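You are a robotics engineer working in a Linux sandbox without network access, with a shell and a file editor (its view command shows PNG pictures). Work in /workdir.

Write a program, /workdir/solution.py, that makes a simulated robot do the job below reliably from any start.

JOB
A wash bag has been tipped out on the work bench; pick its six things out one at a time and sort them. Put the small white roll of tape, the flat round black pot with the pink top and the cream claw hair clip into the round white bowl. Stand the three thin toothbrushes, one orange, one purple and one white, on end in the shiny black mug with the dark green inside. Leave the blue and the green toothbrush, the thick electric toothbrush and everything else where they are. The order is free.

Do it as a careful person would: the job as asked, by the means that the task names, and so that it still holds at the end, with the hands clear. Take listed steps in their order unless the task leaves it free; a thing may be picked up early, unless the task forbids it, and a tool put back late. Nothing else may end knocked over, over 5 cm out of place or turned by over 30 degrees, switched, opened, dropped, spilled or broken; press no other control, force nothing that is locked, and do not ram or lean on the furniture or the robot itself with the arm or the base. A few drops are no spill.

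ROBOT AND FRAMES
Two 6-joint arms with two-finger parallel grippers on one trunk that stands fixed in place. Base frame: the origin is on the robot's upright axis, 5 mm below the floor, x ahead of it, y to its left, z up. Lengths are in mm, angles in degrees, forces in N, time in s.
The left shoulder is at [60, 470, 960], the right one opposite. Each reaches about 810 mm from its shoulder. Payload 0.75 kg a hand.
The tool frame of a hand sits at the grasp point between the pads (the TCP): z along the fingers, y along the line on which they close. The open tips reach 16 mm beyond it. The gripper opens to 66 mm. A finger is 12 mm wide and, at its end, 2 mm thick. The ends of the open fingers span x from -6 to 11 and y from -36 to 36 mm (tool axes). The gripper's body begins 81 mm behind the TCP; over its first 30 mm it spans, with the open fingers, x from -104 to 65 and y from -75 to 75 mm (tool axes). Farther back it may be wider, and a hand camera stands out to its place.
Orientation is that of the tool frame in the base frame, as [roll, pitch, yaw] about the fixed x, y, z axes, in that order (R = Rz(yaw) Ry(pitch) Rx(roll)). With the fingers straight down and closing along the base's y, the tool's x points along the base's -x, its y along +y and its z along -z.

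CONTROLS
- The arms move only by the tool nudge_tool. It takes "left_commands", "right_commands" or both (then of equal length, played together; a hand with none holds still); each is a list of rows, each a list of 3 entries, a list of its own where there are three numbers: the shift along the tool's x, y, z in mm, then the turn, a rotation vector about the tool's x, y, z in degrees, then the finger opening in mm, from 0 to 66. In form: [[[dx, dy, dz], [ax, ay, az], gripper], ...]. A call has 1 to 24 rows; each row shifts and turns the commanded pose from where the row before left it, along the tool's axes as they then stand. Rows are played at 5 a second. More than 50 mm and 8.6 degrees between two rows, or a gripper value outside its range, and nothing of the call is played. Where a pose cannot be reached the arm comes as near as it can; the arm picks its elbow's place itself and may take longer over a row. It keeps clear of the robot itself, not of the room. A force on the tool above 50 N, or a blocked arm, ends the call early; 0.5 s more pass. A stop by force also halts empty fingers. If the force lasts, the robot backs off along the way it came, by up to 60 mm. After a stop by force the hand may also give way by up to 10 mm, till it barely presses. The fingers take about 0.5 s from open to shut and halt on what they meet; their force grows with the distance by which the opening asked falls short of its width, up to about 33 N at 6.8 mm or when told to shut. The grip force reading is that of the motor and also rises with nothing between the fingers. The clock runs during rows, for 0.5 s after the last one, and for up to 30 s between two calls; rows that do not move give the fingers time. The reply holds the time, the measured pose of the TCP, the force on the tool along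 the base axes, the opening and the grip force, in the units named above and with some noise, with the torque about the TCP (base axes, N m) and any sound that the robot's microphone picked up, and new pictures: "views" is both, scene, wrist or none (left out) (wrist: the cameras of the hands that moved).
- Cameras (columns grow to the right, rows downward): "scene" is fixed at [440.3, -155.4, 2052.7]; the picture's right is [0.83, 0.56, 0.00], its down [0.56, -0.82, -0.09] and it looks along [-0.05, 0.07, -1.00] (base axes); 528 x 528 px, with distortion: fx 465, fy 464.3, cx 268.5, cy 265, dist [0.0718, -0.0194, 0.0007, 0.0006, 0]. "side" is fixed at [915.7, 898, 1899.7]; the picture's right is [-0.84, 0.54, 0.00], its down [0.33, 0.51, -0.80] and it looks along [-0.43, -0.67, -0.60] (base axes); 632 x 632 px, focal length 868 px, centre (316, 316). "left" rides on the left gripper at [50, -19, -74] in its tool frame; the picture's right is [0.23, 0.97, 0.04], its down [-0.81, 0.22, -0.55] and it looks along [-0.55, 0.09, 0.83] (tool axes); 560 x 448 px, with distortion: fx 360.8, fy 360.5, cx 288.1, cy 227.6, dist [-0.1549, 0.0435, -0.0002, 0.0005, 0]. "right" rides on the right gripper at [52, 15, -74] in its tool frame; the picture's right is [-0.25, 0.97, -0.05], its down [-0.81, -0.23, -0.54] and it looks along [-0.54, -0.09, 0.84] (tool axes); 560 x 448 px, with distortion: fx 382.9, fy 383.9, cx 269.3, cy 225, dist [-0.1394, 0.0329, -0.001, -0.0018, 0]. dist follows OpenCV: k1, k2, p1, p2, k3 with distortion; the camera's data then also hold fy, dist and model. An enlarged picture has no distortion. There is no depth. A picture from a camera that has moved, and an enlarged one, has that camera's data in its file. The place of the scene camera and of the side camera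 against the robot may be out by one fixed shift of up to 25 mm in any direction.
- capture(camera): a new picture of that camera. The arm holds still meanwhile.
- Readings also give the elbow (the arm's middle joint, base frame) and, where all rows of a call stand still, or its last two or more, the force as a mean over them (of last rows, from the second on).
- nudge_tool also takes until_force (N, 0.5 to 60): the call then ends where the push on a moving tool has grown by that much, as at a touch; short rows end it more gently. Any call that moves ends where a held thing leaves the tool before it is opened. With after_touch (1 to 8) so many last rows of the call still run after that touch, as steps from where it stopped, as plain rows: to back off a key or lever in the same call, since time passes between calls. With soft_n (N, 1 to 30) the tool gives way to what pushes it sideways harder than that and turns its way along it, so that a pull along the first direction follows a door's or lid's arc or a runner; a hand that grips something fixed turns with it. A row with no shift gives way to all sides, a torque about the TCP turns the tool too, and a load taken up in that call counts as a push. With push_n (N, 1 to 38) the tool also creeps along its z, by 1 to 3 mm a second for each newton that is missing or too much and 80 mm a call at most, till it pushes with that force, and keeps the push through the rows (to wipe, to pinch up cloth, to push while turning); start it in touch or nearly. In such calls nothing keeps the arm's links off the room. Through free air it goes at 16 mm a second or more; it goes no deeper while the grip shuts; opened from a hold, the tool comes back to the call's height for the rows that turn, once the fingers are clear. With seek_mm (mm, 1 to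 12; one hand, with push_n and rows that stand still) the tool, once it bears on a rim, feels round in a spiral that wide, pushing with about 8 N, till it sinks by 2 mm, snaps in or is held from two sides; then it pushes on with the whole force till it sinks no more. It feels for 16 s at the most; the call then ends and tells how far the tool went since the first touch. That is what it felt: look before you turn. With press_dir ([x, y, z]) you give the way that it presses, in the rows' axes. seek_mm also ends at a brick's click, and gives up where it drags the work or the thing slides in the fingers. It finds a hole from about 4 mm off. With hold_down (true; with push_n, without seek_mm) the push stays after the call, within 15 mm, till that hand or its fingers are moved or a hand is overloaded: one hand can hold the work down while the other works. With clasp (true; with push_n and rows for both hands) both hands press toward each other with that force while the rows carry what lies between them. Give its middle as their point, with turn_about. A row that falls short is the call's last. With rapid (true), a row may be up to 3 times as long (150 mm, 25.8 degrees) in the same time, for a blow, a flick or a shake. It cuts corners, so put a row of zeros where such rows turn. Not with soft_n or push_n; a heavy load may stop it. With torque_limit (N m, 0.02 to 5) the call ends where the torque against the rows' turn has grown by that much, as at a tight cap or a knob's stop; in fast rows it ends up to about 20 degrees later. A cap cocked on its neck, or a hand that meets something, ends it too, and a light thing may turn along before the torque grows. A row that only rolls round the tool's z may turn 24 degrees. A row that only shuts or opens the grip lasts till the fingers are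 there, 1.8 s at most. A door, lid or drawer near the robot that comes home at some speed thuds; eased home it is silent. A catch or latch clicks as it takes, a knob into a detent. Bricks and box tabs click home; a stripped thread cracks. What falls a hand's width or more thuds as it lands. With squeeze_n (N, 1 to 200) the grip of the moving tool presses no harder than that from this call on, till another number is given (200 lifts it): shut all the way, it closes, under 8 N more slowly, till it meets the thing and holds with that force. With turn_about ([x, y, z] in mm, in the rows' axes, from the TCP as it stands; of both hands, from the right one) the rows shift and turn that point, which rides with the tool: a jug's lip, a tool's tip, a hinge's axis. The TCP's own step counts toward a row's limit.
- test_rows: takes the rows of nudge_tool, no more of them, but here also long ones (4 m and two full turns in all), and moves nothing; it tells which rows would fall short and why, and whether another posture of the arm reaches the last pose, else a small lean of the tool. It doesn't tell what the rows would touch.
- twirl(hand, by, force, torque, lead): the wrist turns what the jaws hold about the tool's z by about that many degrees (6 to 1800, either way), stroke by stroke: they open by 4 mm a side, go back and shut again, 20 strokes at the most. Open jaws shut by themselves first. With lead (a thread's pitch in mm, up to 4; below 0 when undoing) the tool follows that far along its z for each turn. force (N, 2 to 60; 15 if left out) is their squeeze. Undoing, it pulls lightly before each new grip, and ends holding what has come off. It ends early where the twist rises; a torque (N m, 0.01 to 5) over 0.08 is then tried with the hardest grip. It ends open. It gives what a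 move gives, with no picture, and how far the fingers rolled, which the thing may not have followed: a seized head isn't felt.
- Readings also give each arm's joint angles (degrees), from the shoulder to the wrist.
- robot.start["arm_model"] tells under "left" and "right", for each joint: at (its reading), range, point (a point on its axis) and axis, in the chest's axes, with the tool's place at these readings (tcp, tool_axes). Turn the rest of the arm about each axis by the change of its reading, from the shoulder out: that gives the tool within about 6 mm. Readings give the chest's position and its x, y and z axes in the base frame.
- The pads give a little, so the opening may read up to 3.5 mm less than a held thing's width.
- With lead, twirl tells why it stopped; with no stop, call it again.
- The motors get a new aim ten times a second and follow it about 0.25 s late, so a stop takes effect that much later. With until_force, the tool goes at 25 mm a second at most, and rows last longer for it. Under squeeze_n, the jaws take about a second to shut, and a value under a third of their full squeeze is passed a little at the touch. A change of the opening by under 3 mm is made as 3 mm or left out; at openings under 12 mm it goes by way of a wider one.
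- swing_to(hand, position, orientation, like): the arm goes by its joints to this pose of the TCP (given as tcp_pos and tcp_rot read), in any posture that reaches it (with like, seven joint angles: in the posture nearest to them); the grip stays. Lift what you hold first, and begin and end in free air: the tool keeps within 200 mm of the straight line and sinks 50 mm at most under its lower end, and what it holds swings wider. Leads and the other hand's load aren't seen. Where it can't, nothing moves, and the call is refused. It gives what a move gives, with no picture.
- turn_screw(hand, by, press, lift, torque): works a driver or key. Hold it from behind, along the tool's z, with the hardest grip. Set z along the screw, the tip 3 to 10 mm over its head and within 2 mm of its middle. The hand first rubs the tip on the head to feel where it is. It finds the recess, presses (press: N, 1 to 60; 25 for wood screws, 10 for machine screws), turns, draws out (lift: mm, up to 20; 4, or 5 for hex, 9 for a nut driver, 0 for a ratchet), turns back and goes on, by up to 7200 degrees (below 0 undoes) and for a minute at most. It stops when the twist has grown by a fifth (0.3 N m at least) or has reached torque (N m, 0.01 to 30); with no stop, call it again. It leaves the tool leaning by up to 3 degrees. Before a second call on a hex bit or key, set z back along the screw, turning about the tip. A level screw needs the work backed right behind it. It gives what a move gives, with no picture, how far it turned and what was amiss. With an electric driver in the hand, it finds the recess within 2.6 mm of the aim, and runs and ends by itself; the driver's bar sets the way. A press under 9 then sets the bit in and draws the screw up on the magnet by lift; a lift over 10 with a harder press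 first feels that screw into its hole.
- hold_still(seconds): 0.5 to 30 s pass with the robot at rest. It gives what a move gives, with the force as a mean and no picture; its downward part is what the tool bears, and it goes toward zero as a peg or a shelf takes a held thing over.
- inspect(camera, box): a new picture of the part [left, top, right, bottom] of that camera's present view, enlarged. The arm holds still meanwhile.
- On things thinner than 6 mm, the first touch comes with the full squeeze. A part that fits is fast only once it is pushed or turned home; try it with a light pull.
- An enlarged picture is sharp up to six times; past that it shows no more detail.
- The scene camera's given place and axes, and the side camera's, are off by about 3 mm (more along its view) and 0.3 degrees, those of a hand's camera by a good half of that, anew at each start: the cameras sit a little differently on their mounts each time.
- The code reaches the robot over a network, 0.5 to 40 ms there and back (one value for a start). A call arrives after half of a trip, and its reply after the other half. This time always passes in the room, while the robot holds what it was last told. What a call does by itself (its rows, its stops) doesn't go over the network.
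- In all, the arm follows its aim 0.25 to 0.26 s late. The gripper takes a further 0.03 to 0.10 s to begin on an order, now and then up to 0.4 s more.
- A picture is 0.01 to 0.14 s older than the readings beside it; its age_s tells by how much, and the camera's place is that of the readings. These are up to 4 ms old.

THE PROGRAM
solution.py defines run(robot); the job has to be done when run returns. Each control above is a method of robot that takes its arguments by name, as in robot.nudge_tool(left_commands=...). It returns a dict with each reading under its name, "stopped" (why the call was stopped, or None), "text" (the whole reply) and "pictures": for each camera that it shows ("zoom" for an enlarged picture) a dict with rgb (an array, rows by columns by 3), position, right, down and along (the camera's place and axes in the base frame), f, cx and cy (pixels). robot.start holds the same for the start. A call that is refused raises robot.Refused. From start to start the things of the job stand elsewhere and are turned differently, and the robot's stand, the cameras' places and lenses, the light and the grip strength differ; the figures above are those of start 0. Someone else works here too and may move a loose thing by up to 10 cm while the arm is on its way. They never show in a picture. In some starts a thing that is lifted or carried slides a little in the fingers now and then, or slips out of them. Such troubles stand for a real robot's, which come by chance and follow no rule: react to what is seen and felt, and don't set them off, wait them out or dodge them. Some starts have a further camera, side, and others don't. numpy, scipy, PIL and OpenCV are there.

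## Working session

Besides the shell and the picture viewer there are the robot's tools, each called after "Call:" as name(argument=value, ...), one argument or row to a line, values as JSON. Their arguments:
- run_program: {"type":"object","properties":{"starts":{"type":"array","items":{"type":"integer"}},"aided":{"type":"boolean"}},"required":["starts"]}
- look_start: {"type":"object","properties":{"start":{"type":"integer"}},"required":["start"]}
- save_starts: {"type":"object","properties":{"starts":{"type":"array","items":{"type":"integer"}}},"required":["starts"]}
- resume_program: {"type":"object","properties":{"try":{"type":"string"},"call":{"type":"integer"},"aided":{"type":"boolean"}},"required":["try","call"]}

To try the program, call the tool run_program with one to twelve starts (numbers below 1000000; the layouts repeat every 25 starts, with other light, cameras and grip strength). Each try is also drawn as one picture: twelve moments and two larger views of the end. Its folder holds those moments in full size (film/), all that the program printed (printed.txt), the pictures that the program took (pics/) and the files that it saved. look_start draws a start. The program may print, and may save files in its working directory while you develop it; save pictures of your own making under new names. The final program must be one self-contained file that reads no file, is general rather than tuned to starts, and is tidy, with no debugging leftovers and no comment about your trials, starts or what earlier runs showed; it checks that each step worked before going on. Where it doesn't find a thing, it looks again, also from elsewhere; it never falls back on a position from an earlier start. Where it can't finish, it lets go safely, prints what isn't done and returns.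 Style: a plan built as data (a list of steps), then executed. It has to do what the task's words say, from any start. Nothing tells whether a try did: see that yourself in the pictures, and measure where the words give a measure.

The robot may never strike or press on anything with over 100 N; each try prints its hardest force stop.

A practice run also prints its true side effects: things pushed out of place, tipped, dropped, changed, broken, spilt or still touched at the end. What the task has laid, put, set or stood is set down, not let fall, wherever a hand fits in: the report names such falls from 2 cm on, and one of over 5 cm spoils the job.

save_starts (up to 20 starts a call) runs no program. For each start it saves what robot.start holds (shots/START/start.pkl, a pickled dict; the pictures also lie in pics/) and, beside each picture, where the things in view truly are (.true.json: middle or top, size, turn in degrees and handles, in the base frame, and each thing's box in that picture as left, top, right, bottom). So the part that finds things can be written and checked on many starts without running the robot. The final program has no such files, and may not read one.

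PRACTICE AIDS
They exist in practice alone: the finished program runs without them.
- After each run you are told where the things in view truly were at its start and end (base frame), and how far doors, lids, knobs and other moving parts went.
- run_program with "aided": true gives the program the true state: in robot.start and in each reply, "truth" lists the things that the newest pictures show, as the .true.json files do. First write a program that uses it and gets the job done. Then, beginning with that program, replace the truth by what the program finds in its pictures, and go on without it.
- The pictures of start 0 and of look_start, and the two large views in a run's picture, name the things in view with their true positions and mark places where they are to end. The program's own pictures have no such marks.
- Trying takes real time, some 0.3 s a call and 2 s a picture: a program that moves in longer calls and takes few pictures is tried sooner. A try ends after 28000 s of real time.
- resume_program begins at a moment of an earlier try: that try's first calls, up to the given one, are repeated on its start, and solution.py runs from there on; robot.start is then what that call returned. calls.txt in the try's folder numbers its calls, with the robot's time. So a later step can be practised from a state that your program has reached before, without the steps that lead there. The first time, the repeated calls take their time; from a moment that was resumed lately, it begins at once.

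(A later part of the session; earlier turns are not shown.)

Call:
run_program(
  starts=[9,10,11,12,15,16,17,19,20,21,22,23],
  aided=true,
)

```text
start 9: the program ran to its end; ended at 279 s after 222 calls; force stops 0; side effects: none; picture: runs/010_start9/film.png
truly, at the start (base frame, mm): tape roll middle [494.0, -82.0, 921.0], turned 97.0 degrees; washing bowl middle [398.0, 143.0, 939.0], turned 148.0 degrees; gel pot middle [368.0, -44.0, 915.0], turned 11.0 degrees; hair clip middle [339.0, -123.0, 927.0], turned 162.0 degrees; toothbrush middle [518.0, -109.0, 913.0], turned 83.0 degrees; tooth mug middle [420.0, -441.0, 957.0], turned 44.0 degrees; toothbrush middle [482.0, -120.0, 913.0], turned 89.0 degrees; toothbrush middle [444.0, -132.0, 913.0], turned 97.0 degrees; fifth hair clip jaw middle [346.0, -108.0, 926.0], turned to -0.0 degrees (shut 0.0, open 45.0); cleaning cloth middle [433.0, 490.0, 908.0], its own corners [[530.0, 419.0, 908.0], [504.0, 581.0, 908.0], [341.0, 558.0, 908.0], [367.0, 396.0, 908.0]], 100% lying open; folded glasses middle [482.0, 675.0, 926.0], turned -101.0 degrees; pill crusher lever middle [623.0, -385.0, 1005.0], turned to -75.0 degrees (shut -75.0, open 0.0); battery tester slider middle [631.0, -174.0, 935.0], slid to -0.0 (shut 0.0, open 15.0)
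truly, at the end (base frame, mm): tape roll middle [418.0, 121.0, 918.0], turned 126.0 degrees; washing bowl middle [401.0, 139.0, 939.0], turned 148.0 degrees; gel pot middle [414.0, 129.0, 936.0], turned 7.0 degrees; hair clip middle [339.0, -123.0, 927.0], turned 162.0 degrees; toothbrush middle [440.0, -417.0, 991.0], turned 19.0 degrees; tooth mug middle [425.0, -441.0, 957.0], turned 44.0 degrees; toothbrush middle [404.0, -440.0, 989.0], turned -177.0 degrees; toothbrush middle [447.0, -440.0, 991.0], turned 23.0 degrees; cleaning cloth middle [433.0, 490.0, 908.0], its own corners [[530.0, 419.0, 908.0], [504.0, 581.0, 908.0], [341.0, 558.0, 908.0], [367.0, 396.0, 908.0]], 100% lying open; folded glasses middle [482.0, 675.0, 926.0], turned -101.0 degrees; second monday morning lid middle [358.0, -850.0, 926.0], turned to -0.0 degrees (shut 0.0, open 115.0); second tuesday morning lid middle [359.0, -878.0, 926.0], turned to -0.0 degrees (shut 0.0, open 115.0); pill crusher lever middle [623.0, -385.0, 1005.0], turned to -75.0 degrees (shut -75.0, open 0.0); tablet middle [613.0, -613.0, 912.0], turned -125.0 degrees
truly, parts that move: fifth hair clip jaw turns from 0 (shut) to 45 (open) degrees: -0 at the start, -0 to -0 on the way, -0 at the end; pill crusher lever turns from -75 (shut) to 0 (open) degrees: -75 at the start, -75 to -75 on the way, -75 at the end; battery tester slider slides from 0 (shut) to 15 (open) mm: -0 at the start, -0 to -0 on the way, -0 at the end; second monday morning lid turns from 0 (shut) to 115 (open) degrees: -0 at the start, -0 to -0 on the way, -0 at the end; second tuesday morning lid turns from 0 (shut) to 115 (open) degrees: -0 at the start, -0 to -0 on the way, -0 at the end

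start 10: the program did not end by itself; ended at 283 s after 234 calls; force stops 0; side effects: none; picture: runs/010_start10/film.png
truly, at the start (base frame, mm): tape roll middle [469.0, 118.0, 933.0], turned 94.0 degrees; washing bowl middle [412.0, 343.0, 947.0], turned -64.0 degrees; gel pot middle [394.0, 27.0, 925.0], turned 124.0 degrees; hair clip middle [378.0, -64.0, 935.0], turned 102.0 degrees; toothbrush middle [553.0, 117.0, 923.0], turned 103.0 degrees; tooth mug middle [501.0, -201.0, 968.0], turned -144.0 degrees; toothbrush middle [493.0, 85.0, 923.0], turned 93.0 degrees; toothbrush middle [455.0, 85.0, 923.0], turned 93.0 degrees; second monday morning lid middle [439.0, -646.0, 937.0], turned to -0.0 degrees (shut 0.0, open 115.0); fifth hair clip jaw middle [392.0, -63.0, 935.0], turned to -0.0 degrees (shut 0.0, open 45.0); morning pill organiser middle [455.0, -731.0, 926.0], turned -81.0 degrees; tablet middle [662.0, -403.0, 922.0], turned -85.0 degrees; tablet middle [659.0, -370.0, 922.0], turned -85.0 degrees; tablet middle [656.0, -337.0, 922.0], turned -85.0 degrees
truly, at the end (base frame, mm): tape roll middle [410.0, 349.0, 928.0], turned 95.0 degrees; washing bowl middle [412.0, 343.0, 947.0], turned -64.0 degrees; gel pot middle [400.0, 366.0, 946.0], turned -85.0 degrees; hair clip middle [430.0, 312.0, 944.0], turned -152.0 degrees; toothbrush middle [553.0, 117.0, 923.0], turned 103.0 degrees; tooth mug middle [501.0, -200.0, 968.0], turned -144.0 degrees; toothbrush middle [402.0, 119.0, 923.0], turned -90.0 degrees; toothbrush middle [514.0, -182.0, 999.0], turned 44.0 degrees; second monday morning lid middle [439.0, -646.0, 937.0], turned to -0.0 degrees (shut 0.0, open 115.0); cleaning cloth middle [373.0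, 702.0, 918.0], its own corners [[477.0, 642.0, 918.0], [434.0, 801.0, 918.0], [273.0, 761.0, 918.0], [316.0, 601.0, 919.0]], 100% lying open; second tuesday morning lid middle [443.0, -674.0, 937.0], turned to -0.0 degrees (shut 0.0, open 115.0); second wednesday morning lid middle [447.0, -703.0, 937.0], turned to -0.0 degrees (shut 0.0, open 115.0); second thursday morning lid middle [452.0, -731.0, 937.0], turned to -0.0 degrees (shut 0.0, open 115.0); morning pill organiser middle [455.0, -731.0, 926.0], turned -81.0 degrees; fifth hair clip jaw middle [427.0, 322.0, 954.0], turned to -0.0 degrees (shut 0.0, open 45.0); second friday morning lid middle [456.0, -759.0, 937.0], turned to -0.0 degrees (shut 0.0, open 115.0)
truly, parts that move: second monday morning lid turns from 0 (shut) to 115 (open) degrees: -0 at the start, -0 to -0 on the way, -0 at the end; fifth hair clip jaw turns from 0 (shut) to 45 (open) degrees: -0 at the start, -0 to -0 on the way, -0 at the end; battery tester slider slides from 0 (shut) to 15 (open) mm: -0 at the start, -0 to -0 on the way, -0 at the end; dental drawer slides from 0 (shut) to 348 (open) mm: 0 at the start, 0 to 0 on the way, 0 at the end; pill crusher lever turns from -75 (shut) to 0 (open) degrees: -75 at the start, -75 to -75 on the way, -75 at the end; second tuesday morning lid turns from 0 (shut) to 115 (open) degrees: -0 at the start, -0 to -0 on the way, -0 at the end; second wednesday morning lid turns from 0 (shut) to 115 (open) degrees: -0 at the start, -0 to -0 on the way, -0 at the end; tablet drawer slides from 0 (shut) to 348 (open) mm: 0 at the start, 0 to 0 on the way, 0 at the end
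the clip is no longer where it was

start 11: the program ran to its end; ended at 422 s after 299 calls; force stops 0; side effects: none; picture: runs/010_start11/film.png
truly, at the start (base frame, mm): tape roll middle [507.0, 13.0, 817.0], turned 97.0 degrees; washing bowl middle [445.0, 261.0, 831.0], turned -39.0 degrees; gel pot middle [422.0, -29.0, 810.0], turned 48.0 degrees; hair clip middle [427.0, -119.0, 820.0], turned 153.0 degrees; toothbrush middle [568.0, -9.0, 808.0], turned 104.0 degrees; tooth mug middle [523.0, -204.0, 848.0], turned 177.0 degrees; toothbrush middle [531.0, -14.0, 808.0], turned 98.0 degrees; toothbrush middle [493.0, -15.0, 808.0], turned 99.0 degrees; fifth hair clip jaw middle [435.0, -108.0, 820.0], turned to -0.0 degrees (shut 0.0, open 45.0); rechargeable battery middle [590.0, 165.0, 811.0], turned -71.0 degrees; rechargeable battery middle [614.0, 174.0, 811.0], turned -71.0 degrees; battery tray middle [625.0, 178.0, 809.0], turned -71.0 degrees; comb middle [585.0, 331.0, 803.0], turned -102.0 degrees; rechargeable battery middle [637.0, 182.0, 811.0], turned -71.0 degrees; rechargeable battery middle [661.0, 190.0, 811.0], turned -71.0 degrees; pill crusher lever middle [639.0, -218.0, 891.0], turned to -75.0 degrees (shut -75.0, open 0.0)
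truly, at the end (base frame, mm): tape roll middle [431.0, 302.0, 813.0], turned -102.0 degrees; washing bowl middle [440.0, 280.0, 831.0], turned -37.0 degrees; gel pot middle [450.0, 264.0, 821.0], turned -137.0 degrees; hair clip middle [456.0, 244.0, 843.0], turned -157.0 degrees; toothbrush middle [500.0, -197.0, 880.0], turned 118.0 degrees; tooth mug middle [523.0, -205.0, 848.0], turned 177.0 degrees; toothbrush middle [532.0, -184.0, 880.0], turned 30.0 degrees; toothbrush middle [538.0, -192.0, 876.0], turned 25.0 degrees; cleaning cloth middle [419.0, 524.0, 804.0], its own corners [[511.0, 472.0, 804.0], [472.0, 612.0, 804.0], [331.0, 575.0, 804.0], [371.0, 435.0, 805.0]], 100% lying open; folded glasses middle [443.0, 693.0, 820.0], turned -94.0 degrees; second tuesday morning lid middle [496.0, -688.0, 821.0], turned to -0.0 degrees (shut 0.0, open 115.0); second wednesday morning lid middle [501.0, -713.0, 821.0], turned to -0.0 degrees (shut 0.0, open 115.0)
truly, parts that move: fifth hair clip jaw turns from 0 (shut) to 45 (open) degrees: -0 at the start, -0 to -0 on the way, -0 at the end; pill crusher lever turns from -75 (shut) to 0 (open) degrees: -75 at the start, -75 to -75 on the way, -75 at the end; second monday morning lid turns from 0 (shut) to 115 (open) degrees: -0 at the start, -0 to -0 on the way, -0 at the end; second tuesday morning lid turns from 0 (shut) to 115 (open) degrees: -0 at the start, -0 to -0 on the way, -0 at the end; second wednesday morning lid turns from 0 (shut) to 115 (open) degrees: -0 at the start, -0 to -0 on the way, -0 at the end; battery tester slider slides from 0 (shut) to 13 (open) mm: -0 at the start, -0 to -0 on the way, -0 at the end; dental drawer slides from 0 (shut) to 306 (open) mm: 0 at the start,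 0 to 0 on the way, 0 at the end; tablet drawer slides from 0 (shut) to 306 (open) mm: 0 at the start, 0 to 0 on the way, 0 at the end

start 12: the program ran to its end; ended at 379 s after 265 calls; force stops 0; side effects: tooth mug was pushed out of place; picture: runs/010_start12/film.png
truly, at the start (base frame, mm): tape roll middle [496.0, 53.0, 920.0], turned 96.0 degrees; washing bowl middle [434.0, 267.0, 937.0], turned 83.0 degrees; gel pot middle [418.0, 63.0, 912.0], turned -179.0 degrees; hair clip middle [414.0, -42.0, 924.0], turned 77.0 degrees; toothbrush middle [529.0, 32.0, 910.0], turned 97.0 degrees; tooth mug middle [537.0, -179.0, 955.0], turned 89.0 degrees; toothbrush middle [496.0, 29.0, 910.0], turned 96.0 degrees; toothbrush middle [458.0, 36.0, 910.0], turned 94.0 degrees; second monday morning lid middle [461.0, -712.0, 924.0], turned to -0.0 degrees (shut 0.0, open 115.0); fifth hair clip jaw middle [430.0, -48.0, 924.0], turned to -0.0 degrees (shut 0.0, open 45.0); second tuesday morning lid middle [466.0, -740.0, 924.0], turned to -0.0 degrees (shut 0.0, open 115.0); second wednesday morning lid middle [471.0, -768.0, 924.0], turned to -0.0 degrees (shut 0.0, open 115.0); rechargeable battery middle [611.0, 205.0, 914.0], turned -84.0 degrees; second thursday morning lid middle [476.0, -796.0, 924.0], turned to -0.0 degrees (shut 0.0, open 115.0); rechargeable battery middle [640.0, 208.0, 914.0], turned -84.0 degrees; morning pill organiser middle [479.0, -795.0, 912.0], turned -80.0 degrees
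truly, at the end (base frame, mm): tape roll middle [415.0, 248.0, 915.0], turned 114.0 degrees; washing bowl middle [435.0, 266.0, 937.0], turned 83.0 degrees; gel pot middle [450.0, 283.0, 925.0], turned -180.0 degrees; hair clip middle [403.0, 269.0, 950.0], turned -76.0 degrees; toothbrush middle [428.0, -163.0, 991.0], turned -78.0 degrees; tooth mug middle [437.0, -139.0, 955.0], turned 86.0 degrees; toothbrush middle [454.0, -114.0, 993.0], turned 41.0 degrees; toothbrush middle [458.0, -134.0, 989.0], turned 41.0 degrees; cleaning cloth middle [360.0, 635.0, 905.0], its own corners [[466.0, 577.0, 905.0], [419.0, 736.0, 905.0], [259.0, 691.0, 905.0], [306.0, 533.0, 906.0]], 100% lying open; second monday morning lid middle [461.0, -712.0, 924.0], turned to -0.0 degrees (shut 0.0, open 115.0); second tuesday morning lid middle [466.0, -740.0, 924.0], turned to -0.0 degrees (shut 0.0, open 115.0); second wednesday morning lid middle [471.0, -768.0, 924.0], turned to -0.0 degrees (shut 0.0, open 115.0); fifth hair clip jaw middle [396.0, 264.0, 936.0], turned to -0.0 degrees (shut 0.0, open 45.0); morning pill organiser middle [479.0, -795.0, 912.0], turned -80.0 degrees
truly, parts that move: second monday morning lid turns from 0 (shut) to 115 (open) degrees: -0 at the start, -0 to -0 on the way, -0 at the end; fifth hair clip jaw turns from 0 (shut) to 45 (open) degrees: -0 at the start, -0 to -0 on the way, -0 at the end; second tuesday morning lid turns from 0 (shut) to 115 (open) degrees: -0 at the start, -0 to -0 on the way, -0 at the end; second wednesday morning lid turns from 0 (shut) to 115 (open) degrees: -0 at the start, -0 to -0 on the way, -0 at the end; second thursday morning lid turns from 0 (shut) to 115 (open) degrees: -0 at the start, -0 to -0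 on the way, -0 at the end; second friday morning lid turns from 0 (shut) to 115 (open) degrees: -0 at the start, -0 to -0 on the way, -0 at the end; pill crusher lever turns from -75 (shut) to 0 (open) degrees: -75 at the start, -75 to -75 on the way, -75 at the end; battery tester slider slides from 0 (shut) to 15 (open) mm: -0 at the start, -0 to -0 on the way, -0 at the end
the mug is no longer where it was

start 15: the program ran to its end; ended at 405 s after 273 calls; force stops 0; side effects: none; picture: runs/010_start15/film.png
truly, at the start (base frame, mm): tape roll middle [472.0, -10.0, 924.0], turned 94.0 degrees; washing bowl middle [447.0, 196.0, 942.0], turned 78.0 degrees; gel pot middle [389.0, -3.0, 918.0], turned 177.0 degrees; hair clip middle [364.0, -90.0, 930.0], turned 86.0 degrees; toothbrush middle [499.0, -48.0, 915.0], turned 90.0 degrees; tooth mug middle [485.0, -249.0, 960.0], turned 86.0 degrees; toothbrush middle [456.0, -47.0, 915.0], turned 85.0 degrees; toothbrush middle [423.0, -46.0, 915.0], turned 84.0 degrees; fifth hair clip jaw middle [380.0, -93.0, 929.0], turned to -0.0 degrees (shut 0.0, open 45.0); cleaning cloth middle [432.0, 575.0, 911.0], its own corners [[526.0, 500.0, 911.0], [508.0, 664.0, 911.0], [343.0, 648.0, 911.0], [362.0, 484.0, 911.0]], 100% lying open; comb middle [584.0, 325.0, 910.0], turned -86.0 degrees; folded glasses middle [490.0, 759.0, 929.0], turned -104.0 degrees; water jug middle [675.0, 513.0, 970.0], turned 31.0 degrees
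truly, at the end (base frame, mm): tape roll middle [428.0, 215.0, 921.0], turned -82.0 degrees; washing bowl middle [447.0, 196.0, 942.0], turned 78.0 degrees; gel pot middle [470.0, 194.0, 931.0], turned -152.0 degrees; hair clip middle [411.0, 194.0, 947.0], turned 72.0 degrees; toothbrush middle [483.0, -219.0, 1001.0], turned 66.0 degrees; tooth mug middle [486.0, -248.0, 960.0], turned 86.0 degrees; toothbrush middle [507.0, -254.0, 995.0], turned 10.0 degrees; toothbrush middle [507.0, -226.0, 998.0], turned -3.0 degrees; second monday morning lid middle [298.0, -772.0, 928.0], turned to -0.0 degrees (shut 0.0, open 115.0); cleaning cloth middle [432.0, 575.0, 911.0], its own corners [[526.0, 500.0, 911.0], [508.0, 664.0, 911.0], [343.0, 648.0, 911.0], [362.0, 484.0, 911.0]], 100% lying open; second tuesday morning lid middle [298.0, -799.0, 928.0], turned to -0.0 degrees (shut 0.0, open 115.0); second wednesday morning lid middle [298.0, -826.0, 928.0], turned to -0.0 degrees (shut 0.0, open 115.0); second thursday morning lid middle [298.0, -854.0, 928.0], turned to -0.0 degrees (shut 0.0, open 115.0); morning pill organiser middle [301.0, -854.0, 917.0], turned -90.0 degrees; tablet middle [547.0, -536.0, 915.0], turned -110.0 degrees; second friday morning lid middle [298.0, -881.0, 928.0], turned to -0.0 degrees (shut 0.0, open 115.0)
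truly, parts that move: fifth hair clip jaw turns from 0 (shut) to 45 (open) degrees: -0 at the start, -0 to -0 on the way, -0 at the end; second monday morning lid turns from 0 (shut) to 115 (open) degrees: -0 at the start, -0 to -0 on the way, -0 at the end; second tuesday morning lid turns from 0 (shut) to 115 (open) degrees: -0 at the start, -0 to -0 on the way, -0 at the end; second wednesday morning lid turns from 0 (shut) to 115 (open) degrees: -0 at the start, -0 to -0 on the way, -0 at the end; second thursday morning lid turns from 0 (shut) to 115 (open) degrees: -0 at the start, -0 to -0 on the way, -0 at the end; pill crusher lever turns from -75 (shut) to 0 (open) degrees: -75 at the start, -75 to -75 on the way, -75 at the end; battery tester slider slides from 0 (shut) to 15 (open) mm: -0 at the start, -0 to -0 on the way, -0 at the end; dental drawer slides from 0 (shut) to 348 (open) mm: 0 at the start, 0 to 0 on the way, 0 at the end
the orange toothbrush is no longer where it was

start 16: the program ran to its end; ended at 488 s after 344 calls; force stops 0; side effects: hair clip on the floor; picture: runs/010_start16/film.png
truly, at the start (base frame, mm): tape roll middle [497.0, -105.0, 926.0], turned 88.0 degrees; washing bowl middle [492.0, 242.0, 940.0], turned -169.0 degrees; gel pot middle [380.0, -18.0, 917.0], turned -24.0 degrees; hair clip middle [388.0, -178.0, 929.0], turned 163.0 degrees; toothbrush middle [553.0, -136.0, 916.0], turned 91.0 degrees; tooth mug middle [442.0, -387.0, 960.0], turned 137.0 degrees; toothbrush middle [510.0, -122.0, 916.0], turned 87.0 degrees; toothbrush middle [476.0, -119.0, 916.0], turned 87.0 degrees; fifth hair clip jaw middle [394.0, -164.0, 928.0], turned to -0.0 degrees (shut 0.0, open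 45.0); cleaning cloth middle [476.0, 479.0, 911.0], its own corners [[571.0, 406.0, 911.0], [548.0, 569.0, 911.0], [385.0, 549.0, 911.0], [408.0, 386.0, 912.0]], 100% lying open; folded glasses middle [529.0, 663.0, 930.0], turned -102.0 degrees; water jug middle [676.0, 475.0, 971.0], turned 124.0 degrees; battery tester slider middle [647.0, -214.0, 938.0], slid to -0.0 (shut 0.0, open 15.0)
truly, at the end (base frame, mm): tape roll middle [475.0, 221.0, 921.0], turned 29.0 degrees; washing bowl middle [489.0, 238.0, 940.0], turned -168.0 degrees; gel pot middle [467.0, 238.0, 939.0], turned -147.0 degrees; hair clip middle [864.0, -1007.0, 23.0], turned 36.0 degrees; toothbrush middle [447.0, -363.0, 998.0], turned 128.0 degrees; tooth mug middle [445.0, -389.0, 960.0], turned 137.0 degrees; toothbrush middle [430.0, -366.0, 997.0], turned 162.0 degrees; toothbrush middle [421.0, -387.0, 991.0], turned 152.0 degrees; cleaning cloth middle [476.0, 479.0, 911.0], its own corners [[571.0, 406.0, 911.0], [548.0, 569.0, 911.0], [385.0, 549.0, 911.0], [408.0, 386.0, 912.0]], 100% lying open; folded glasses middle [529.0, 663.0, 930.0], turned -102.0 degrees; second monday morning lid middle [372.0, -860.0, 929.0], turned to -0.0 degrees (shut 0.0, open 115.0); tablet middle [572.0, -645.0, 915.0], turned -111.0 degrees; tablet middle [585.0, -613.0, 915.0], turned -111.0 degrees; tablet middle [597.0, -582.0, 915.0], turned -111.0 degrees; tablet dish middle [601.0, -620.0, 914.0], turned -111.0 degrees; tablet middle [605.0, -658.0, 915.0], turned -111.0 degrees
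truly, parts that move: fifth hair clip jaw turns from 0 (shut) to 45 (open) degrees: -0 at the start, -0 to 42.4 on the way, -0 at the end; battery tester slider slides from 0 (shut) to 15 (open) mm: -0 at the start, -0 to -0 on the way, -0 at the end; pill crusher lever turns from -75 (shut) to 0 (open) degrees: -75 at the start, -75 to -75 on the way, -75 at the end; dental drawer slides from 0 (shut) to 345 (open) mm: 0 at the start, 0 to 0 on the way, 0 at the end; battery drawer slides from 0 (shut) to 345 (open) mm: 0 at the start, 0 to 0 on the way, 0 at the end; tablet drawer slides from 0 (shut) to 345 (open) mm: 0 at the start, 0 to 0 on the way, 0 at the end; second monday morning lid turns from 0 (shut) to 115 (open) degrees: -0 at the start, -0 to -0 on the way, -0 at the end
the clip is not in sight
the clip is not in sight
the clip is not in sight
not done: the clip is not in the bowl

start 17: the program ran to its end; ended at 285 s after 195 calls; force stops 0; side effects: none; picture: runs/010_start17/film.png
truly, at the start (base frame, mm): tape roll middle [438.0, 44.0, 836.0], turned 93.0 degrees; washing bowl middle [386.0, 251.0, 848.0], turned 47.0 degrees; gel pot middle [339.0, 46.0, 828.0], turned -175.0 degrees; hair clip middle [378.0, -57.0, 838.0], turned -85.0 degrees; toothbrush middle [515.0, -21.0, 827.0], turned 108.0 degrees; tooth mug middle [396.0, -186.0, 868.0], turned -37.0 degrees; toothbrush middle [464.0, 17.0, 827.0], turned 97.0 degrees; toothbrush middle [421.0, 16.0, 827.0], turned 88.0 degrees; fifth hair clip jaw middle [365.0, -57.0, 838.0], turned to -0.0 degrees (shut 0.0, open 45.0); rechargeable battery middle [513.0, 124.0, 830.0], turned -56.0 degrees; rechargeable battery middle [536.0, 140.0, 830.0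], turned -56.0 degrees; battery tray middle [547.0, 148.0, 827.0], turned -56.0 degrees; rechargeable battery middle [560.0, 156.0, 830.0], turned -56.0 degrees; pill crusher lever middle [577.0, -217.0, 912.0], turned to -75.0 degrees (shut -75.0, open 0.0); rechargeable battery middle [583.0, 172.0, 830.0], turned -56.0 degrees; saline bottle cap middle [641.0, -122.0, 921.0], turned -135.0 degrees
truly, at the end (base frame, mm): tape roll middle [372.0, 265.0, 831.0], turned -177.0 degrees; washing bowl middle [385.0, 252.0, 848.0], turned 47.0 degrees; gel pot middle [385.0, 251.0, 847.0], turned 179.0 degrees; hair clip middle [369.0, 238.0, 873.0], turned 121.0 degrees; toothbrush middle [421.0, -185.0, 900.0], turned -41.0 degrees; tooth mug middle [396.0, -186.0, 868.0], turned -37.0 degrees; toothbrush middle [415.0, -204.0, 901.0], turned -50.0 degrees; toothbrush middle [401.0, -204.0, 899.0], turned -59.0 degrees; cleaning cloth middle [368.0, 571.0, 823.0], its own corners [[460.0, 514.0, 823.0], [426.0, 659.0, 823.0], [280.0, 627.0, 823.0], [314.0, 481.0, 824.0]], 100% lying open; second monday morning lid middle [393.0, -652.0, 839.0], turned to -0.0 degrees (shut 0.0, open 115.0); second tuesday morning lid middle [396.0, -677.0, 839.0], turned to -0.0 degrees (shut 0.0, open 115.0); second wednesday morning lid middle [399.0, -702.0, 839.0], turned to -0.0 degrees (shut 0.0, open 115.0); second thursday morning lid middle [402.0, -726.0, 839.0], turned to -0.0 degrees (shut 0.0, open 115.0); folded glasses middle [400.0, 742.0, 840.0], turned -97.0 degrees; morning pill organiser middle [405.0, -726.0, 829.0], turned -83.0 degrees; second friday morning lid middle [405.0, -751.0, 839.0], turned to -0.0 degrees (shut 0.0, open 115.0)
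truly, parts that move: fifth hair clip jaw turns from 0 (shut) to 45 (open) degrees: -0 at the start, -0 to 12.8 on the way, -0 at the end; pill crusher lever turns from -75 (shut) to 0 (open) degrees: -75 at the start, -75 to -75 on the way, -75 at the end; second monday morning lid turns from 0 (shut) to 115 (open) degrees: -0 at the start, -0 to -0 on the way, -0 at the end; second tuesday morning lid turns from 0 (shut) to 115 (open) degrees: -0 at the start, -0 to -0 on the way, -0 at the end; second wednesday morning lid turns from 0 (shut) to 115 (open) degrees: -0 at the start, -0 to -0 on the way, -0 at the end; second thursday morning lid turns from 0 (shut) to 115 (open) degrees: -0 at the start, -0 to -0 on the way, -0 at the end; second friday morning lid turns from 0 (shut) to 115 (open) degrees: -0 at the start, -0 to -0 on the way, -0 at the end; battery tester slider slides from 0 (shut) to 13 (open) mm: -0 at the start, -0 to -0 on the way, -0 at the end

start 19: the program ran to its end; ended at 317 s after 240 calls; force stops 0; side effects: none; picture: runs/010_start19/film.png
truly, at the start (base frame, mm): tape roll middle [505.0, -97.0, 856.0], turned 83.0 degrees; washing bowl middle [519.0, 129.0, 867.0], turned 155.0 degrees; gel pot middle [419.0, -15.0, 847.0], turned 67.0 degrees; hair clip middle [435.0, -190.0, 857.0], turned 85.0 degrees; toothbrush middle [542.0, -204.0, 846.0], turned 76.0 degrees; tooth mug middle [446.0, -394.0, 887.0], turned -7.0 degrees; toothbrush middle [517.0, -112.0, 846.0], turned 80.0 degrees; toothbrush middle [481.0, -120.0, 846.0], turned 83.0 degrees; cleaning cloth middle [520.0, 446.0, 842.0], its own corners [[603.0, 373.0, 842.0], [593.0, 524.0, 842.0], [441.0, 517.0, 842.0], [452.0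, 365.0, 842.0]], 100% lying open; fifth hair clip jaw middle [447.0, -193.0, 857.0], turned to -0.0 degrees (shut 0.0, open 45.0); folded glasses middle [581.0, 612.0, 859.0], turned -106.0 degrees; pill crusher lever middle [553.0, -372.0, 932.0], turned to -75.0 degrees (shut -75.0, open 0.0); saline bottle cap middle [611.0, -296.0, 946.0], turned -131.0 degrees; saline bottle middle [611.0, -296.0, 895.0], turned -131.0 degrees; scarf ring middle [717.0, 547.0, 847.0], turned 84.0 degrees; pill crusher middle [570.0, -405.0, 859.0], turned 27.0 degrees
truly, at the end (base frame, mm): tape roll middle [528.0, 122.0, 851.0], turned -178.0 degrees; washing bowl middle [509.0, 119.0, 867.0], turned 159.0 degrees; gel pot middle [529.0, 125.0, 867.0], turned 99.0 degrees; hair clip middle [497.0, 97.0, 873.0], turned -134.0 degrees; toothbrush middle [459.0, -376.0, 921.0], turned 91.0 degrees; tooth mug middle [446.0, -394.0, 887.0], turned -7.0 degrees; toothbrush middle [420.0, -400.0, 921.0], turned -173.0 degrees; toothbrush middle [439.0, -372.0, 920.0], turned 139.0 degrees; second monday morning lid middle [339.0, -782.0, 858.0], turned to -0.0 degrees (shut 0.0, open 115.0); second tuesday morning lid middle [338.0, -807.0, 858.0], turned to -0.0 degrees (shut 0.0, open 115.0); second wednesday morning lid middle [337.0, -832.0, 858.0], turned to -0.0 degrees (shut 0.0, open 115.0); pill crusher lever middle [553.0, -372.0, 932.0], turned to -75.0 degrees (shut -75.0, open 0.0); second thursday morning lid middle [336.0, -857.0, 858.0], turned to -0.0 degrees (shut 0.0, open 115.0); cleaning cloth middle [520.0, 446.0, 842.0], its own corners [[603.0, 373.0, 842.0], [593.0, 524.0, 842.0], [441.0, 517.0, 842.0], [452.0, 365.0, 842.0]], 100% lying open; morning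 pill organiser middle [339.0, -858.0, 848.0], turned -92.0 degrees; tablet middle [561.0, -545.0, 846.0], turned -84.0 degrees
truly, parts that move: fifth hair clip jaw turns from 0 (shut) to 45 (open) degrees: -0 at the start, -0 to -0 on the way, -0 at the end; pill crusher lever turns from -75 (shut) to 0 (open) degrees: -75 at the start, -75 to -75 on the way, -75 at the end; second monday morning lid turns from 0 (shut) to 115 (open) degrees: -0 at the start, -0 to -0 on the way, -0 at the end; second tuesday morning lid turns from 0 (shut) to 115 (open) degrees: -0 at the start, -0 to -0 on the way, -0 at the end; second wednesday morning lid turns from 0 (shut) to 115 (open) degrees: -0 at the start, -0 to -0 on the way, -0 at the end; second thursday morning lid turns from 0 (shut) to 115 (open) degrees: -0 at the start, -0 to -0 on the way, -0 at the end; battery tester slider slides from 0 (shut) to 14 (open) mm: -0 at the start, -0 to -0 on the way, -0 at the end; dental drawer slides from 0 (shut) to 319 (open) mm: 0 at the start, 0 to 0 on the way, 0 at the end

start 20: the program ran to its end; ended at 451 s after 303 calls; force stops 0; side effects: none; picture: runs/010_start20/film.png
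truly, at the start (base frame, mm): tape roll middle [400.0, -121.0, 834.0], turned 85.0 degrees; washing bowl middle [421.0, 53.0, 850.0], turned -7.0 degrees; gel pot middle [354.0, -88.0, 830.0], turned 86.0 degrees; hair clip middle [324.0, -206.0, 840.0], turned 152.0 degrees; toothbrush middle [463.0, -149.0, 829.0], turned 81.0 degrees; tooth mug middle [456.0, -361.0, 870.0], turned 67.0 degrees; toothbrush middle [504.0, -167.0, 829.0], turned 84.0 degrees; toothbrush middle [424.0, -152.0, 829.0], turned 86.0 degrees; cleaning cloth middle [415.0, 406.0, 824.0], its own corners [[501.0, 338.0, 824.0], [483.0, 488.0, 824.0], [333.0, 472.0, 824.0], [352.0, 322.0, 825.0]], 100% lying open; folded glasses middle [466.0, 575.0, 841.0], turned -103.0 degrees; pill crusher lever middle [598.0, -395.0, 914.0], turned to -75.0 degrees (shut -75.0, open 0.0); saline bottle cap middle [633.0, -313.0, 923.0], turned -116.0 degrees; fifth hair clip jaw middle [332.0, -195.0, 840.0], turned to -0.0 degrees (shut 0.0, open 45.0); water jug middle [583.0, 321.0, 879.0], turned 112.0 degrees; pill crusher middle [574.0, -422.0, 842.0], turned -42.0 degrees; scarf ring middle [602.0, 521.0, 829.0], turned 87.0 degrees
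truly, at the end (base frame, mm): tape roll middle [407.0, 30.0, 833.0], turned 144.0 degrees; washing bowl middle [413.0, 49.0, 850.0], turned -6.0 degrees; gel pot middle [417.0, 69.0, 842.0], turned -28.0 degrees; hair clip middle [-181.0, -1227.0, 8.0], turned 49.0 degrees; toothbrush middle [444.0, -380.0, 902.0], turned -90.0 degrees; tooth mug middle [456.0, -362.0, 870.0], turned 67.0 degrees; toothbrush middle [473.0, -380.0, 904.0], turned -73.0 degrees; toothbrush middle [456.0, -380.0, 900.0], turned -84.0 degrees; folded glasses middle [466.0, 575.0, 841.0], turned -103.0 degrees; cleaning cloth middle [415.0, 406.0, 824.0], its own corners [[501.0, 338.0, 824.0], [483.0, 488.0, 824.0], [333.0, 472.0, 824.0], [352.0, 322.0, 825.0]], 100% lying open; second monday morning lid middle [305.0, -819.0, 842.0], turned to -0.0 degrees (shut 0.0, open 115.0); tablet middle [503.0, -574.0, 828.0], turned -84.0 degrees; tablet middle [506.0, -604.0, 828.0], turned -84.0 degrees; tablet middle [509.0, -634.0, 828.0], turned -84.0 degrees; tablet dish middle [522.0, -602.0, 827.0], turned -84.0 degrees; tablet middle [536.0, -570.0, 828.0], turned -84.0 degrees
truly, parts that move: pill crusher lever turns from -75 (shut) to 0 (open) degrees: -75 at the start, -75 to -75 on the way, -75 at the end; fifth hair clip jaw turns from 0 (shut) to 45 (open) degrees: -0 at the start, -0 to 45 on the way, -0 at the end; battery tester slider slides from 0 (shut) to 13 (open) mm: -0 at the start, -0 to -0 on the way, -0 at the end; dental drawer slides from 0 (shut) to 317 (open) mm: 0 at the start, 0 to 0 on the way, 0 at the end; second monday morning lid turns from 0 (shut) to 115 (open) degrees: -0 at the start, -0 to -0 on the way, -0 at the end; second tuesday morning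 lid turns from 0 (shut) to 115 (open) degrees: -0 at the start, -0 to -0 on the way, -0 at the end; second wednesday morning lid turns from 0 (shut) to 115 (open) degrees: -0 at the start, -0 to -0 on the way, -0 at the end; tablet drawer slides from 0 (shut) to 317 (open) mm: 0 at the start, 0 to 0 on the way, 0 at the end
the pot is no longer where it was
the clip is not in sight
the mug is no longer where it was
the clip is not in sight
the clip is not in sight
not done: the clip is not in the bowl

start 21: the program ran to its end; ended at 567 s after 358 calls; force stops 0; side effects: hair clip on the floor; picture: runs/010_start21/film.png
truly, at the start (base frame, mm): tape roll middle [466.0, -36.0, 912.0], turned 92.0 degrees; washing bowl middle [383.0, 155.0, 927.0], turned -82.0 degrees; gel pot middle [333.0, -34.0, 904.0], turned 19.0 degrees; hair clip middle [366.0, -210.0, 915.0], turned 146.0 degrees; toothbrush middle [513.0, -64.0, 902.0], turned 88.0 degrees; tooth mug middle [521.0, -298.0, 946.0], turned 80.0 degrees; toothbrush middle [479.0, -52.0, 902.0], turned 88.0 degrees; toothbrush middle [443.0, -66.0, 902.0], turned 94.0 degrees; fifth hair clip jaw middle [377.0, -199.0, 915.0], turned to -0.0 degrees (shut 0.0, open 45.0); cleaning cloth middle [403.0, 538.0, 897.0], its own corners [[502.0, 474.0, 897.0], [469.0, 632.0, 897.0], [310.0, 602.0, 897.0], [343.0, 443.0, 898.0]], 100% lying open; comb middle [575.0, 339.0, 896.0], turned -116.0 degrees; water jug middle [653.0, 559.0, 957.0], turned 85.0 degrees; scarf ring middle [596.0, 671.0, 902.0], turned 92.0 degrees; saline bottle cap middle [690.0, -240.0, 1003.0], turned -56.0 degrees; battery drawer middle [473.0, 572.0, 757.0], slid to 0.0 (shut 0.0, open 340.0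)
truly, at the end (base frame, mm): tape roll middle [359.0, 168.0, 907.0], turned -64.0 degrees; washing bowl middle [374.0, 148.0, 927.0], turned -83.0 degrees; gel pot middle [388.0, 130.0, 916.0], turned -13.0 degrees; hair clip middle [763.0, -201.0, 28.0], turned -164.0 degrees; toothbrush middle [515.0, -322.0, 977.0], turned -66.0 degrees; tooth mug middle [518.0, -298.0, 946.0], turned 72.0 degrees; toothbrush middle [522.0, -274.0, 980.0], turned 76.0 degrees; toothbrush middle [539.0, -283.0, 981.0], turned 73.0 degrees; cleaning cloth middle [403.0, 538.0, 897.0], its own corners [[502.0, 474.0, 897.0], [469.0, 632.0, 897.0], [310.0, 602.0, 897.0], [343.0, 443.0, 898.0]], 100% lying open; folded glasses middle [443.0, 723.0, 915.0], turned -98.0 degrees; second monday morning lid middle [393.0, -782.0, 916.0], turned to -0.0 degrees (shut 0.0, open 115.0); second tuesday morning lid middle [396.0, -811.0, 916.0], turned to -0.0 degrees (shut 0.0, open 115.0); second wednesday morning lid middle [398.0, -839.0, 916.0], turned to -0.0 degrees (shut 0.0, open 115.0); tablet middle [579.0, -510.0, 901.0], turned -79.0 degrees; second thursday morning lid middle [401.0, -868.0, 916.0], turned to -0.0 degrees (shut 0.0, open 115.0); tablet middle [585.0, -540.0, 901.0], turned -79.0 degrees
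truly, parts that move: fifth hair clip jaw turns from 0 (shut) to 45 (open) degrees: -0 at the start, -0 to -0 on the way, -0 at the end; battery drawer slides from 0 (shut) to 340 (open) mm: 0 at the start, 0 to 0 on the way, 0 at the end; second monday morning lid turns from 0 (shut) to 115 (open) degrees: -0 at the start, -0 to -0 on the way, -0 at the end; second tuesday morning lid turns from 0 (shut) to 115 (open) degrees: -0 at the start, -0 to -0 on the way, -0 at the end; second wednesday morning lid turns from 0 (shut) to 115 (open) degrees: -0 at the start, -0 to -0 on the way, -0 at the end; second thursday morning lid turns from 0 (shut) to 115 (open) degrees: -0 at the start, -0 to -0 on the way, -0 at the end; battery tester slider slides from 0 (shut) to 14 (open) mm: -0 at the start, -0 to -0 on the way, -0 at the end; pill crusher lever turns from -75 (shut) to 0 (open) degrees: -75 at the start, -75 to -75 on the way, -75 at the end
the bowl is no longer where it was
the clip is not in sight
the mug is no longer where it was
the purple toothbrush is no longer where it was
the fingers did not close on the purple toothbrush
the fingers did not close on the purple toothbrush
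the clip is not in sight
the clip is not in sight
not done: the clip is not in the bowl

start 22: the program ran to its end; ended at 309 s after 246 calls; force stops 0; side effects: none; picture: runs/010_start22/film.png
truly, at the start (base frame, mm): tape roll middle [450.0, -125.0, 917.0], turned 84.0 degrees; washing bowl middle [402.0, 150.0, 931.0], turned 178.0 degrees; gel pot middle [359.0, -46.0, 909.0], turned 26.0 degrees; hair clip middle [358.0, -324.0, 920.0], turned 53.0 degrees; toothbrush middle [498.0, -158.0, 907.0], turned 81.0 degrees; tooth mug middle [459.0, -481.0, 952.0], turned 118.0 degrees; toothbrush middle [465.0, -157.0, 907.0], turned 83.0 degrees; toothbrush middle [435.0, -141.0, 907.0], turned 84.0 degrees; fifth hair clip jaw middle [368.0, -335.0, 919.0], turned to -0.0 degrees (shut 0.0, open 45.0); cleaning cloth middle [461.0, 459.0, 903.0], its own corners [[552.0, 382.0, 903.0], [539.0, 545.0, 903.0], [375.0, 535.0, 902.0], [388.0, 371.0, 903.0]], 100% lying open; saline bottle cap middle [590.0, -255.0, 1002.0], turned -88.0 degrees; pill crusher lever middle [589.0, -412.0, 1000.0], turned to -75.0 degrees (shut -75.0, open 0.0); folded glasses middle [524.0, 640.0, 921.0], turned -106.0 degrees; saline bottle middle [590.0, -255.0, 953.0], turned -88.0 degrees; water jug middle [650.0, 450.0, 963.0], turned 58.0 degrees
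truly, at the end (base frame, mm): tape roll middle [373.0, 150.0, 912.0], turned -33.0 degrees; washing bowl middle [396.0, 151.0, 931.0], turned 177.0 degrees; gel pot middle [412.0, 165.0, 922.0], turned 152.0 degrees; hair clip middle [385.0, 124.0, 943.0], turned -117.0 degrees; toothbrush middle [484.0, -497.0, 992.0], turned -50.0 degrees; tooth mug middle [459.0, -481.0, 952.0], turned 118.0 degrees; toothbrush middle [445.0, -497.0, 986.0], turned -108.0 degrees; toothbrush middle [465.0, -507.0, 988.0], turned -42.0 degrees; cleaning cloth middle [461.0, 459.0, 903.0], its own corners [[552.0, 382.0, 903.0], [539.0, 545.0, 903.0], [375.0, 535.0, 902.0], [388.0, 371.0, 903.0]], 100% lying open; tablet middle [494.0, -615.0, 907.0], turned -101.0 degrees; tablet middle [488.0, -646.0, 907.0], turned -101.0 degrees; tablet middle [482.0, -677.0, 907.0], turned -101.0 degrees; folded glasses middle [524.0, 640.0, 921.0], turned -106.0 degrees; tablet dish middle [507.0, -650.0, 906.0], turned -101.0 degrees; tablet middle [531.0, -622.0, 907.0], turned -101.0 degrees; tablet middle [525.0, -653.0, 907.0], turned -101.0 degrees
truly, parts that move: fifth hair clip jaw turns from 0 (shut) to 45 (open) degrees: -0 at the start, -0 to -0 on the way, -0 at the end; pill crusher lever turns from -75 (shut) to 0 (open) degrees: -75 at the start, -75 to -75 on the way, -75 at the end; battery tester slider slides from 0 (shut) to 15 (open) mm: -0 at the start, -0 to -0 on the way, -0 at the end
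the pot is no longer where it was

start 23: the program ran to its end; ended at 402 s after 293 calls; force stops 0; side effects: none; picture: runs/010_start23/film.png
truly, at the start (base frame, mm): tape roll middle [519.0, -124.0, 917.0], turned 111.0 degrees; washing bowl middle [445.0, 109.0, 939.0], turned -51.0 degrees; gel pot middle [455.0, -131.0, 917.0], turned -171.0 degrees; hair clip middle [372.0, -154.0, 928.0], turned 175.0 degrees; toothbrush middle [547.0, -151.0, 916.0], turned 81.0 degrees; tooth mug middle [496.0, -384.0, 961.0], turned -164.0 degrees; toothbrush middle [598.0, -167.0, 916.0], turned -87.0 degrees; toothbrush middle [494.0, -163.0, 916.0], turned 94.0 degrees; cleaning cloth middle [465.0, 461.0, 912.0], its own corners [[564.0, 392.0, 912.0], [535.0, 555.0, 912.0], [371.0, 528.0, 912.0], [401.0, 365.0, 912.0]], 100% lying open; fifth hair clip jaw middle [375.0, -140.0, 928.0], turned to -0.0 degrees (shut 0.0, open 45.0); folded glasses middle [511.0, 649.0, 930.0], turned -100.0 degrees
truly, at the end (base frame, mm): tape roll middle [448.0, 85.0, 921.0], turned 155.0 degrees; washing bowl middle [445.0, 106.0, 939.0], turned -52.0 degrees; gel pot middle [442.0, 127.0, 930.0], turned -56.0 degrees; hair clip middle [434.0, 84.0, 956.0], turned 62.0 degrees; toothbrush middle [482.0, -365.0, 995.0], turned 104.0 degrees; tooth mug middle [496.0, -382.0, 961.0], turned -164.0 degrees; toothbrush middle [507.0, -361.0, 997.0], turned 96.0 degrees; toothbrush middle [492.0, -362.0, 995.0], turned 99.0 degrees; cleaning cloth middle [465.0, 461.0, 912.0], its own corners [[564.0, 392.0, 912.0], [535.0, 555.0, 912.0], [371.0, 528.0, 912.0], [401.0, 365.0, 912.0]], 100% lying open; second monday morning lid middle [417.0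, -886.0, 931.0], turned to -0.0 degrees (shut 0.0, open 115.0)
truly, parts that move: fifth hair clip jaw turns from 0 (shut) to 45 (open) degrees: -0 at the start, -0 to -0 on the way, -0 at the end; second monday morning lid turns from 0 (shut) to 115 (open) degrees: -0 at the start, -0 to -0 on the way, -0 at the end; battery tester slider slides from 0 (shut) to 15 (open) mm: -0 at the start, -0 to -0 on the way, -0 at the end; pill crusher lever turns from -75 (shut) to 0 (open) degrees: -75 at the start, -75 to -75 on the way, -75 at the end; second tuesday morning lid turns from 0 (shut) to 115 (open) degrees: -0 at the start, -0 to -0 on the way, -0 at the end
```

```bash
cd /workdir && export OMP_NUM_THREADS=1; ls runs/010_start10; cat runs/010_start10/printed.txt; tail -5 runs/010_start10/calls.txt; python3 dev/an.py 010_start9 010_start12 010_start16 010_start20 010_start21
```

```text
calls.txt
film
film.png
pics
printed.txt
solution.py
the clip is no longer where it was
230 282.6 s inspect
231 282.6 s inspect
232 282.6 s inspect
233 282.7 s inspect
234 282.7 s inspect

== /010_start9 sightings ['3', '3']
27 tape l F 6.1 x0 o59 s1/.52/0.62 g45.0 H[-0,1,-2] t11 s1/.73/0.93 H[-0,1,-3] t11 new1969 
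58 pot l F 2.8 x0 o66 s0/.92/0.93 g59.2 H[0,-0,-1] t-1 s0/.83/1.02 H[0,-0,-1] t-1 new5358 new5358 
90 oran r R 4.3 x5 o26 s0/.97/0.83 g12.0 H[-2,0,-0] t1 
118 oran r F 0.3 x21 o25 s1/.91/0.59 g11.6 H[-5,-2,-4] t-1 s1/.93/0.93 H[-5,-2,-4] t-1 new2816 
153 purp r F 3.6 x21 o25 s1/.90/0.41 g12.0 H[-3,-1,-5] t1 s1/.91/0.93 H[-3,-1,-5] t1 new3958 
189 whit r F 5.7 x33 o23 s1/.95/0.34 g10.0 H[-4,5,-4] t1 s2/.93/0.50 H[-4,5,-4] t1 new1513 
== 010_start12 sightings ['3', '3']
24 tape l F 1.3 x0 o58 s3/.80/0.64 g43.0 H[-0,-2,-1] t-4 s0/.91/0.83 H[-0,-2,-1] t-4 new1575 new1575 
52 pot l F 5.1 x0 o66 s1/.97/0.93 c4[0,1,-9] g60.5 H[2,-1,1] t0 s0/.80/1.01 H[2,-1,1] t0 new9264 
85 oran l R 16.1 x21 o25 s1/.92/0.23 c4[-2,1,-8] g12.4 H[0,-3,0] t-0 
113 oran r F 3.3 x33 o23 s1/.97/0.64 g10.4 H[-3,-2,-4] t-0 s1/.22/0.93 PRINT the mug is no longer where it was H[-3,-2,-4] t-0 g10.3 H[0,1,2] t12 
147 oran r F 0.2 x21 o26 s3/.94/0.78 g11.7 H[-0,-0,-3] t0 s2/.93/0.93 H[-0,-0,-3] t0 new4510 
176 purp l F 4.5 x21 o26 rej s1/.96/0.51 g12.4 H[-5,-2,-4] t0 s1/.94/0.83 H[-5,-2,-4] t0 new3901 
207 whit l F 8.7 x21 o25 s1/.98/0.23 g12.2 H[-5,-2,-2] t-1 s1/.93/0.93 H[-5,-2,-2] t-1 new3472 
237 clip l F 7.2 x0 o56 s1/.88/0.91 g28.6 H[11,-0,4] t0 s0/.78/1.24 H[11,-0,4] t0 new4221 
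== 010_start16 sightings ['3', '3']
24 tape r R 6.2 x0 o57 s1/.85/0.93 g41.6 H[1,1,-1] t0 new0 
48 tape l F 1.7 x0 o57 s2/.90/0.93 g41.6 H[-0,1,-1] t-1 s1/.89/0.96 H[-0,1,-1] t-1 new1644 
77 pot l F 2.5 x0 o66 s0/.97/0.62 g55.6 H[2,-1,-2] t-0 s0/.76/0.96 H[2,-1,-2] t-0 new4114 
106 clip r R 6.4 x0 o53 s1/.77/0.91 g23.2 H[-2,8,-3] t12 c0[-1,-2,-5] new0 rej SOUND heard: thud, thud PRINT the clip is not in sight new0 
157 oran r F 3.5 x32 o23 s2/.90/0.20 g10.0 H[-2,-1,-4] t6 s0/.94/0.93 H[-2,-1,-4] t6 c0[-2,-3,-3] new0 new3705 
187 purp r R 4.4 x20 o25 s2/.92/0.75 g11.2 H[1,1,1] t1 c10[1,0,-12] new0 
211 purp r F 1.1 x20 o25 s1/.93/0.42 g11.6 H[-2,1,-5] t0 s1/.94/0.83 H[-2,1,-5] t0 c0[-1,-5,-5] new0 new1185 
241 whit r R 9.8 x20 o25 s1/.95/0.70 g11.6 H[0,1,-0] t11 new0 
271 whit r F 5.2 x21 o25 s1/.93/0.42 g11.6 H[0,-1,-2] t-0 s0/.90/0.77 H[0,-1,-2] t-0 new0 new4228 PRINT the clip is not in sight new0 PRINT the clip is not in sight new0 PRINT not done: the clip is not in the bowl 
== 010_start20 sightings ['3', '3']
24 tape r F 4.5 x0 o55 s3/.91/0.93 g39.4 H[1,-4,-0] t12 s0/.84/0.86 H[1,-4,-0] t12 new1949 
51 pot l F 3.6 x0 o64 rej s2/.13/0.93 PRINT the pot is no longer where it was 
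64 pot l F 2.2 x0 o64 s3/.95/0.93 g49.5 H[0,3,1] t-1 s1/.83/0.92 H[0,3,1] t-1 new5399 
92 clip r F 2.9 x0 o51 s1/.84/0.93 g26.5 SOUND heard: thud H[-1,14,-10] t12 s1/.89/0.84 H[-1,14,-10] t12 c0[-2,-2,-8] new58 SOUND heard: thud, thud, thud PRINT the clip is not in sight new0 
141 oran r F 0.8 x30 o23 s1/.90/0.60 g9.0 H[-2,2,-1] t1 s3/.63/0.61 PRINT the mug is no longer where it was H[-2,2,-1] t1 g9.0 H[-1,0,1] t-0 new0 
172 oran r F 0.3 x19 o24 s1/.92/0.60 g10.5 H[-2,2,-2] t0 s1/.87/0.39 H[-2,2,-2] t0 new0 new2792 
200 purp r F 2.2 x19 o24 rej s1/.97/0.47 g10.9 H[-2,0,-2] t0 s1/.63/0.37 H[-2,0,-2] t0 new0 new2393 
229 whit r F 1.8 x19 o24 s1/.98/0.53 g10.5 H[0,4,-2] t-1 s2/.30/0.12 H[0,4,-2] t-1 new0 new2569 PRINT the clip is not in sight new0 PRINT the clip is not in sight new0 PRINT not done: the clip is not in the bowl 
== 010_start21 sightings ['3', '3']
22 tape l F 3.3 x0 o57 s2/.94/0.93 g42.9 H[-2,1,-2] t0 s1/.91/0.80 H[-2,1,-2] t0 new2391 
49 pot l F 2.5 x0 o66 s1/.87/0.84 g57.4 H[3,-3,-2] t1 s1/.63/0.83 PRINT the bowl is no longer where it was H[3,-3,-2] t1 g57.1 H[0,-2,-3] t-1 c0[-1,1,-4] 
81 pot l F 2.5 x0 o66 s1/.88/0.82 g57.1 H[1,1,0] t-1 s1/.71/0.81 H[1,1,0] t-1 c0[-2,2,-6] new6632 
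108 clip r F 4.5 x0 o55 s3/.73/0.43 g26.7 H[-3,7,-1] t-1 s0/.95/1.16 H[-3,7,-1] t-1 c0[-1,-0,-5] new245 SOUND heard: thud, thud, thud, thud PRINT the clip is not in sight new0 
157 oran r F 3.0 x21 o25 s1/.92/0.33 g11.9 H[-2,-0,-5] t3 s1/.96/0.93 H[-2,-0,-5] t3 c0[-0,-2,-4] new0 new7793 
184 purp r F 3.4 x20 o25 s1/.94/0.35 g11.9 H[-2,1,-6] t0 s0/.59/0.93 PRINT the mug is no longer where it was H[-2,1,-6] t0 g11.6 H[-1,-1,-3] t8 new0 
213 purp r F 0.8 x21 o25 s0/.95/0.54 g11.2 H[-1,8,-7] t9 s1/.62/0.93 H[-1,8,-7] t9 c0[0,-3,-3] new0 
240 purp r F 2.0 x20 o25 s0/.23/0.36 PRINT the purple toothbrush is no longer where it was new0 
249 purp r F 4.2 x32 o23 s0/.14/0.37 g0.0 PRINT the fingers did not close on the purple toothbrush new0 
268 purp r F 6.6 x20 o25 s1/.27/0.43 g0.0 PRINT the fingers did not close on the purple toothbrush new0 
288 whit r F 5.6 x20 o25 s1/.96/0.35 g11.6 H[-3,1,-5] t-1 s2/.62/0.93 H[-3,1,-5] t-1 c0[-4,-1,-11] new0 new6773 new6773 PRINT the clip is not in sight new0 PRINT the clip is not in sight new0 PRINT not done: the clip is not in the bowl 
```

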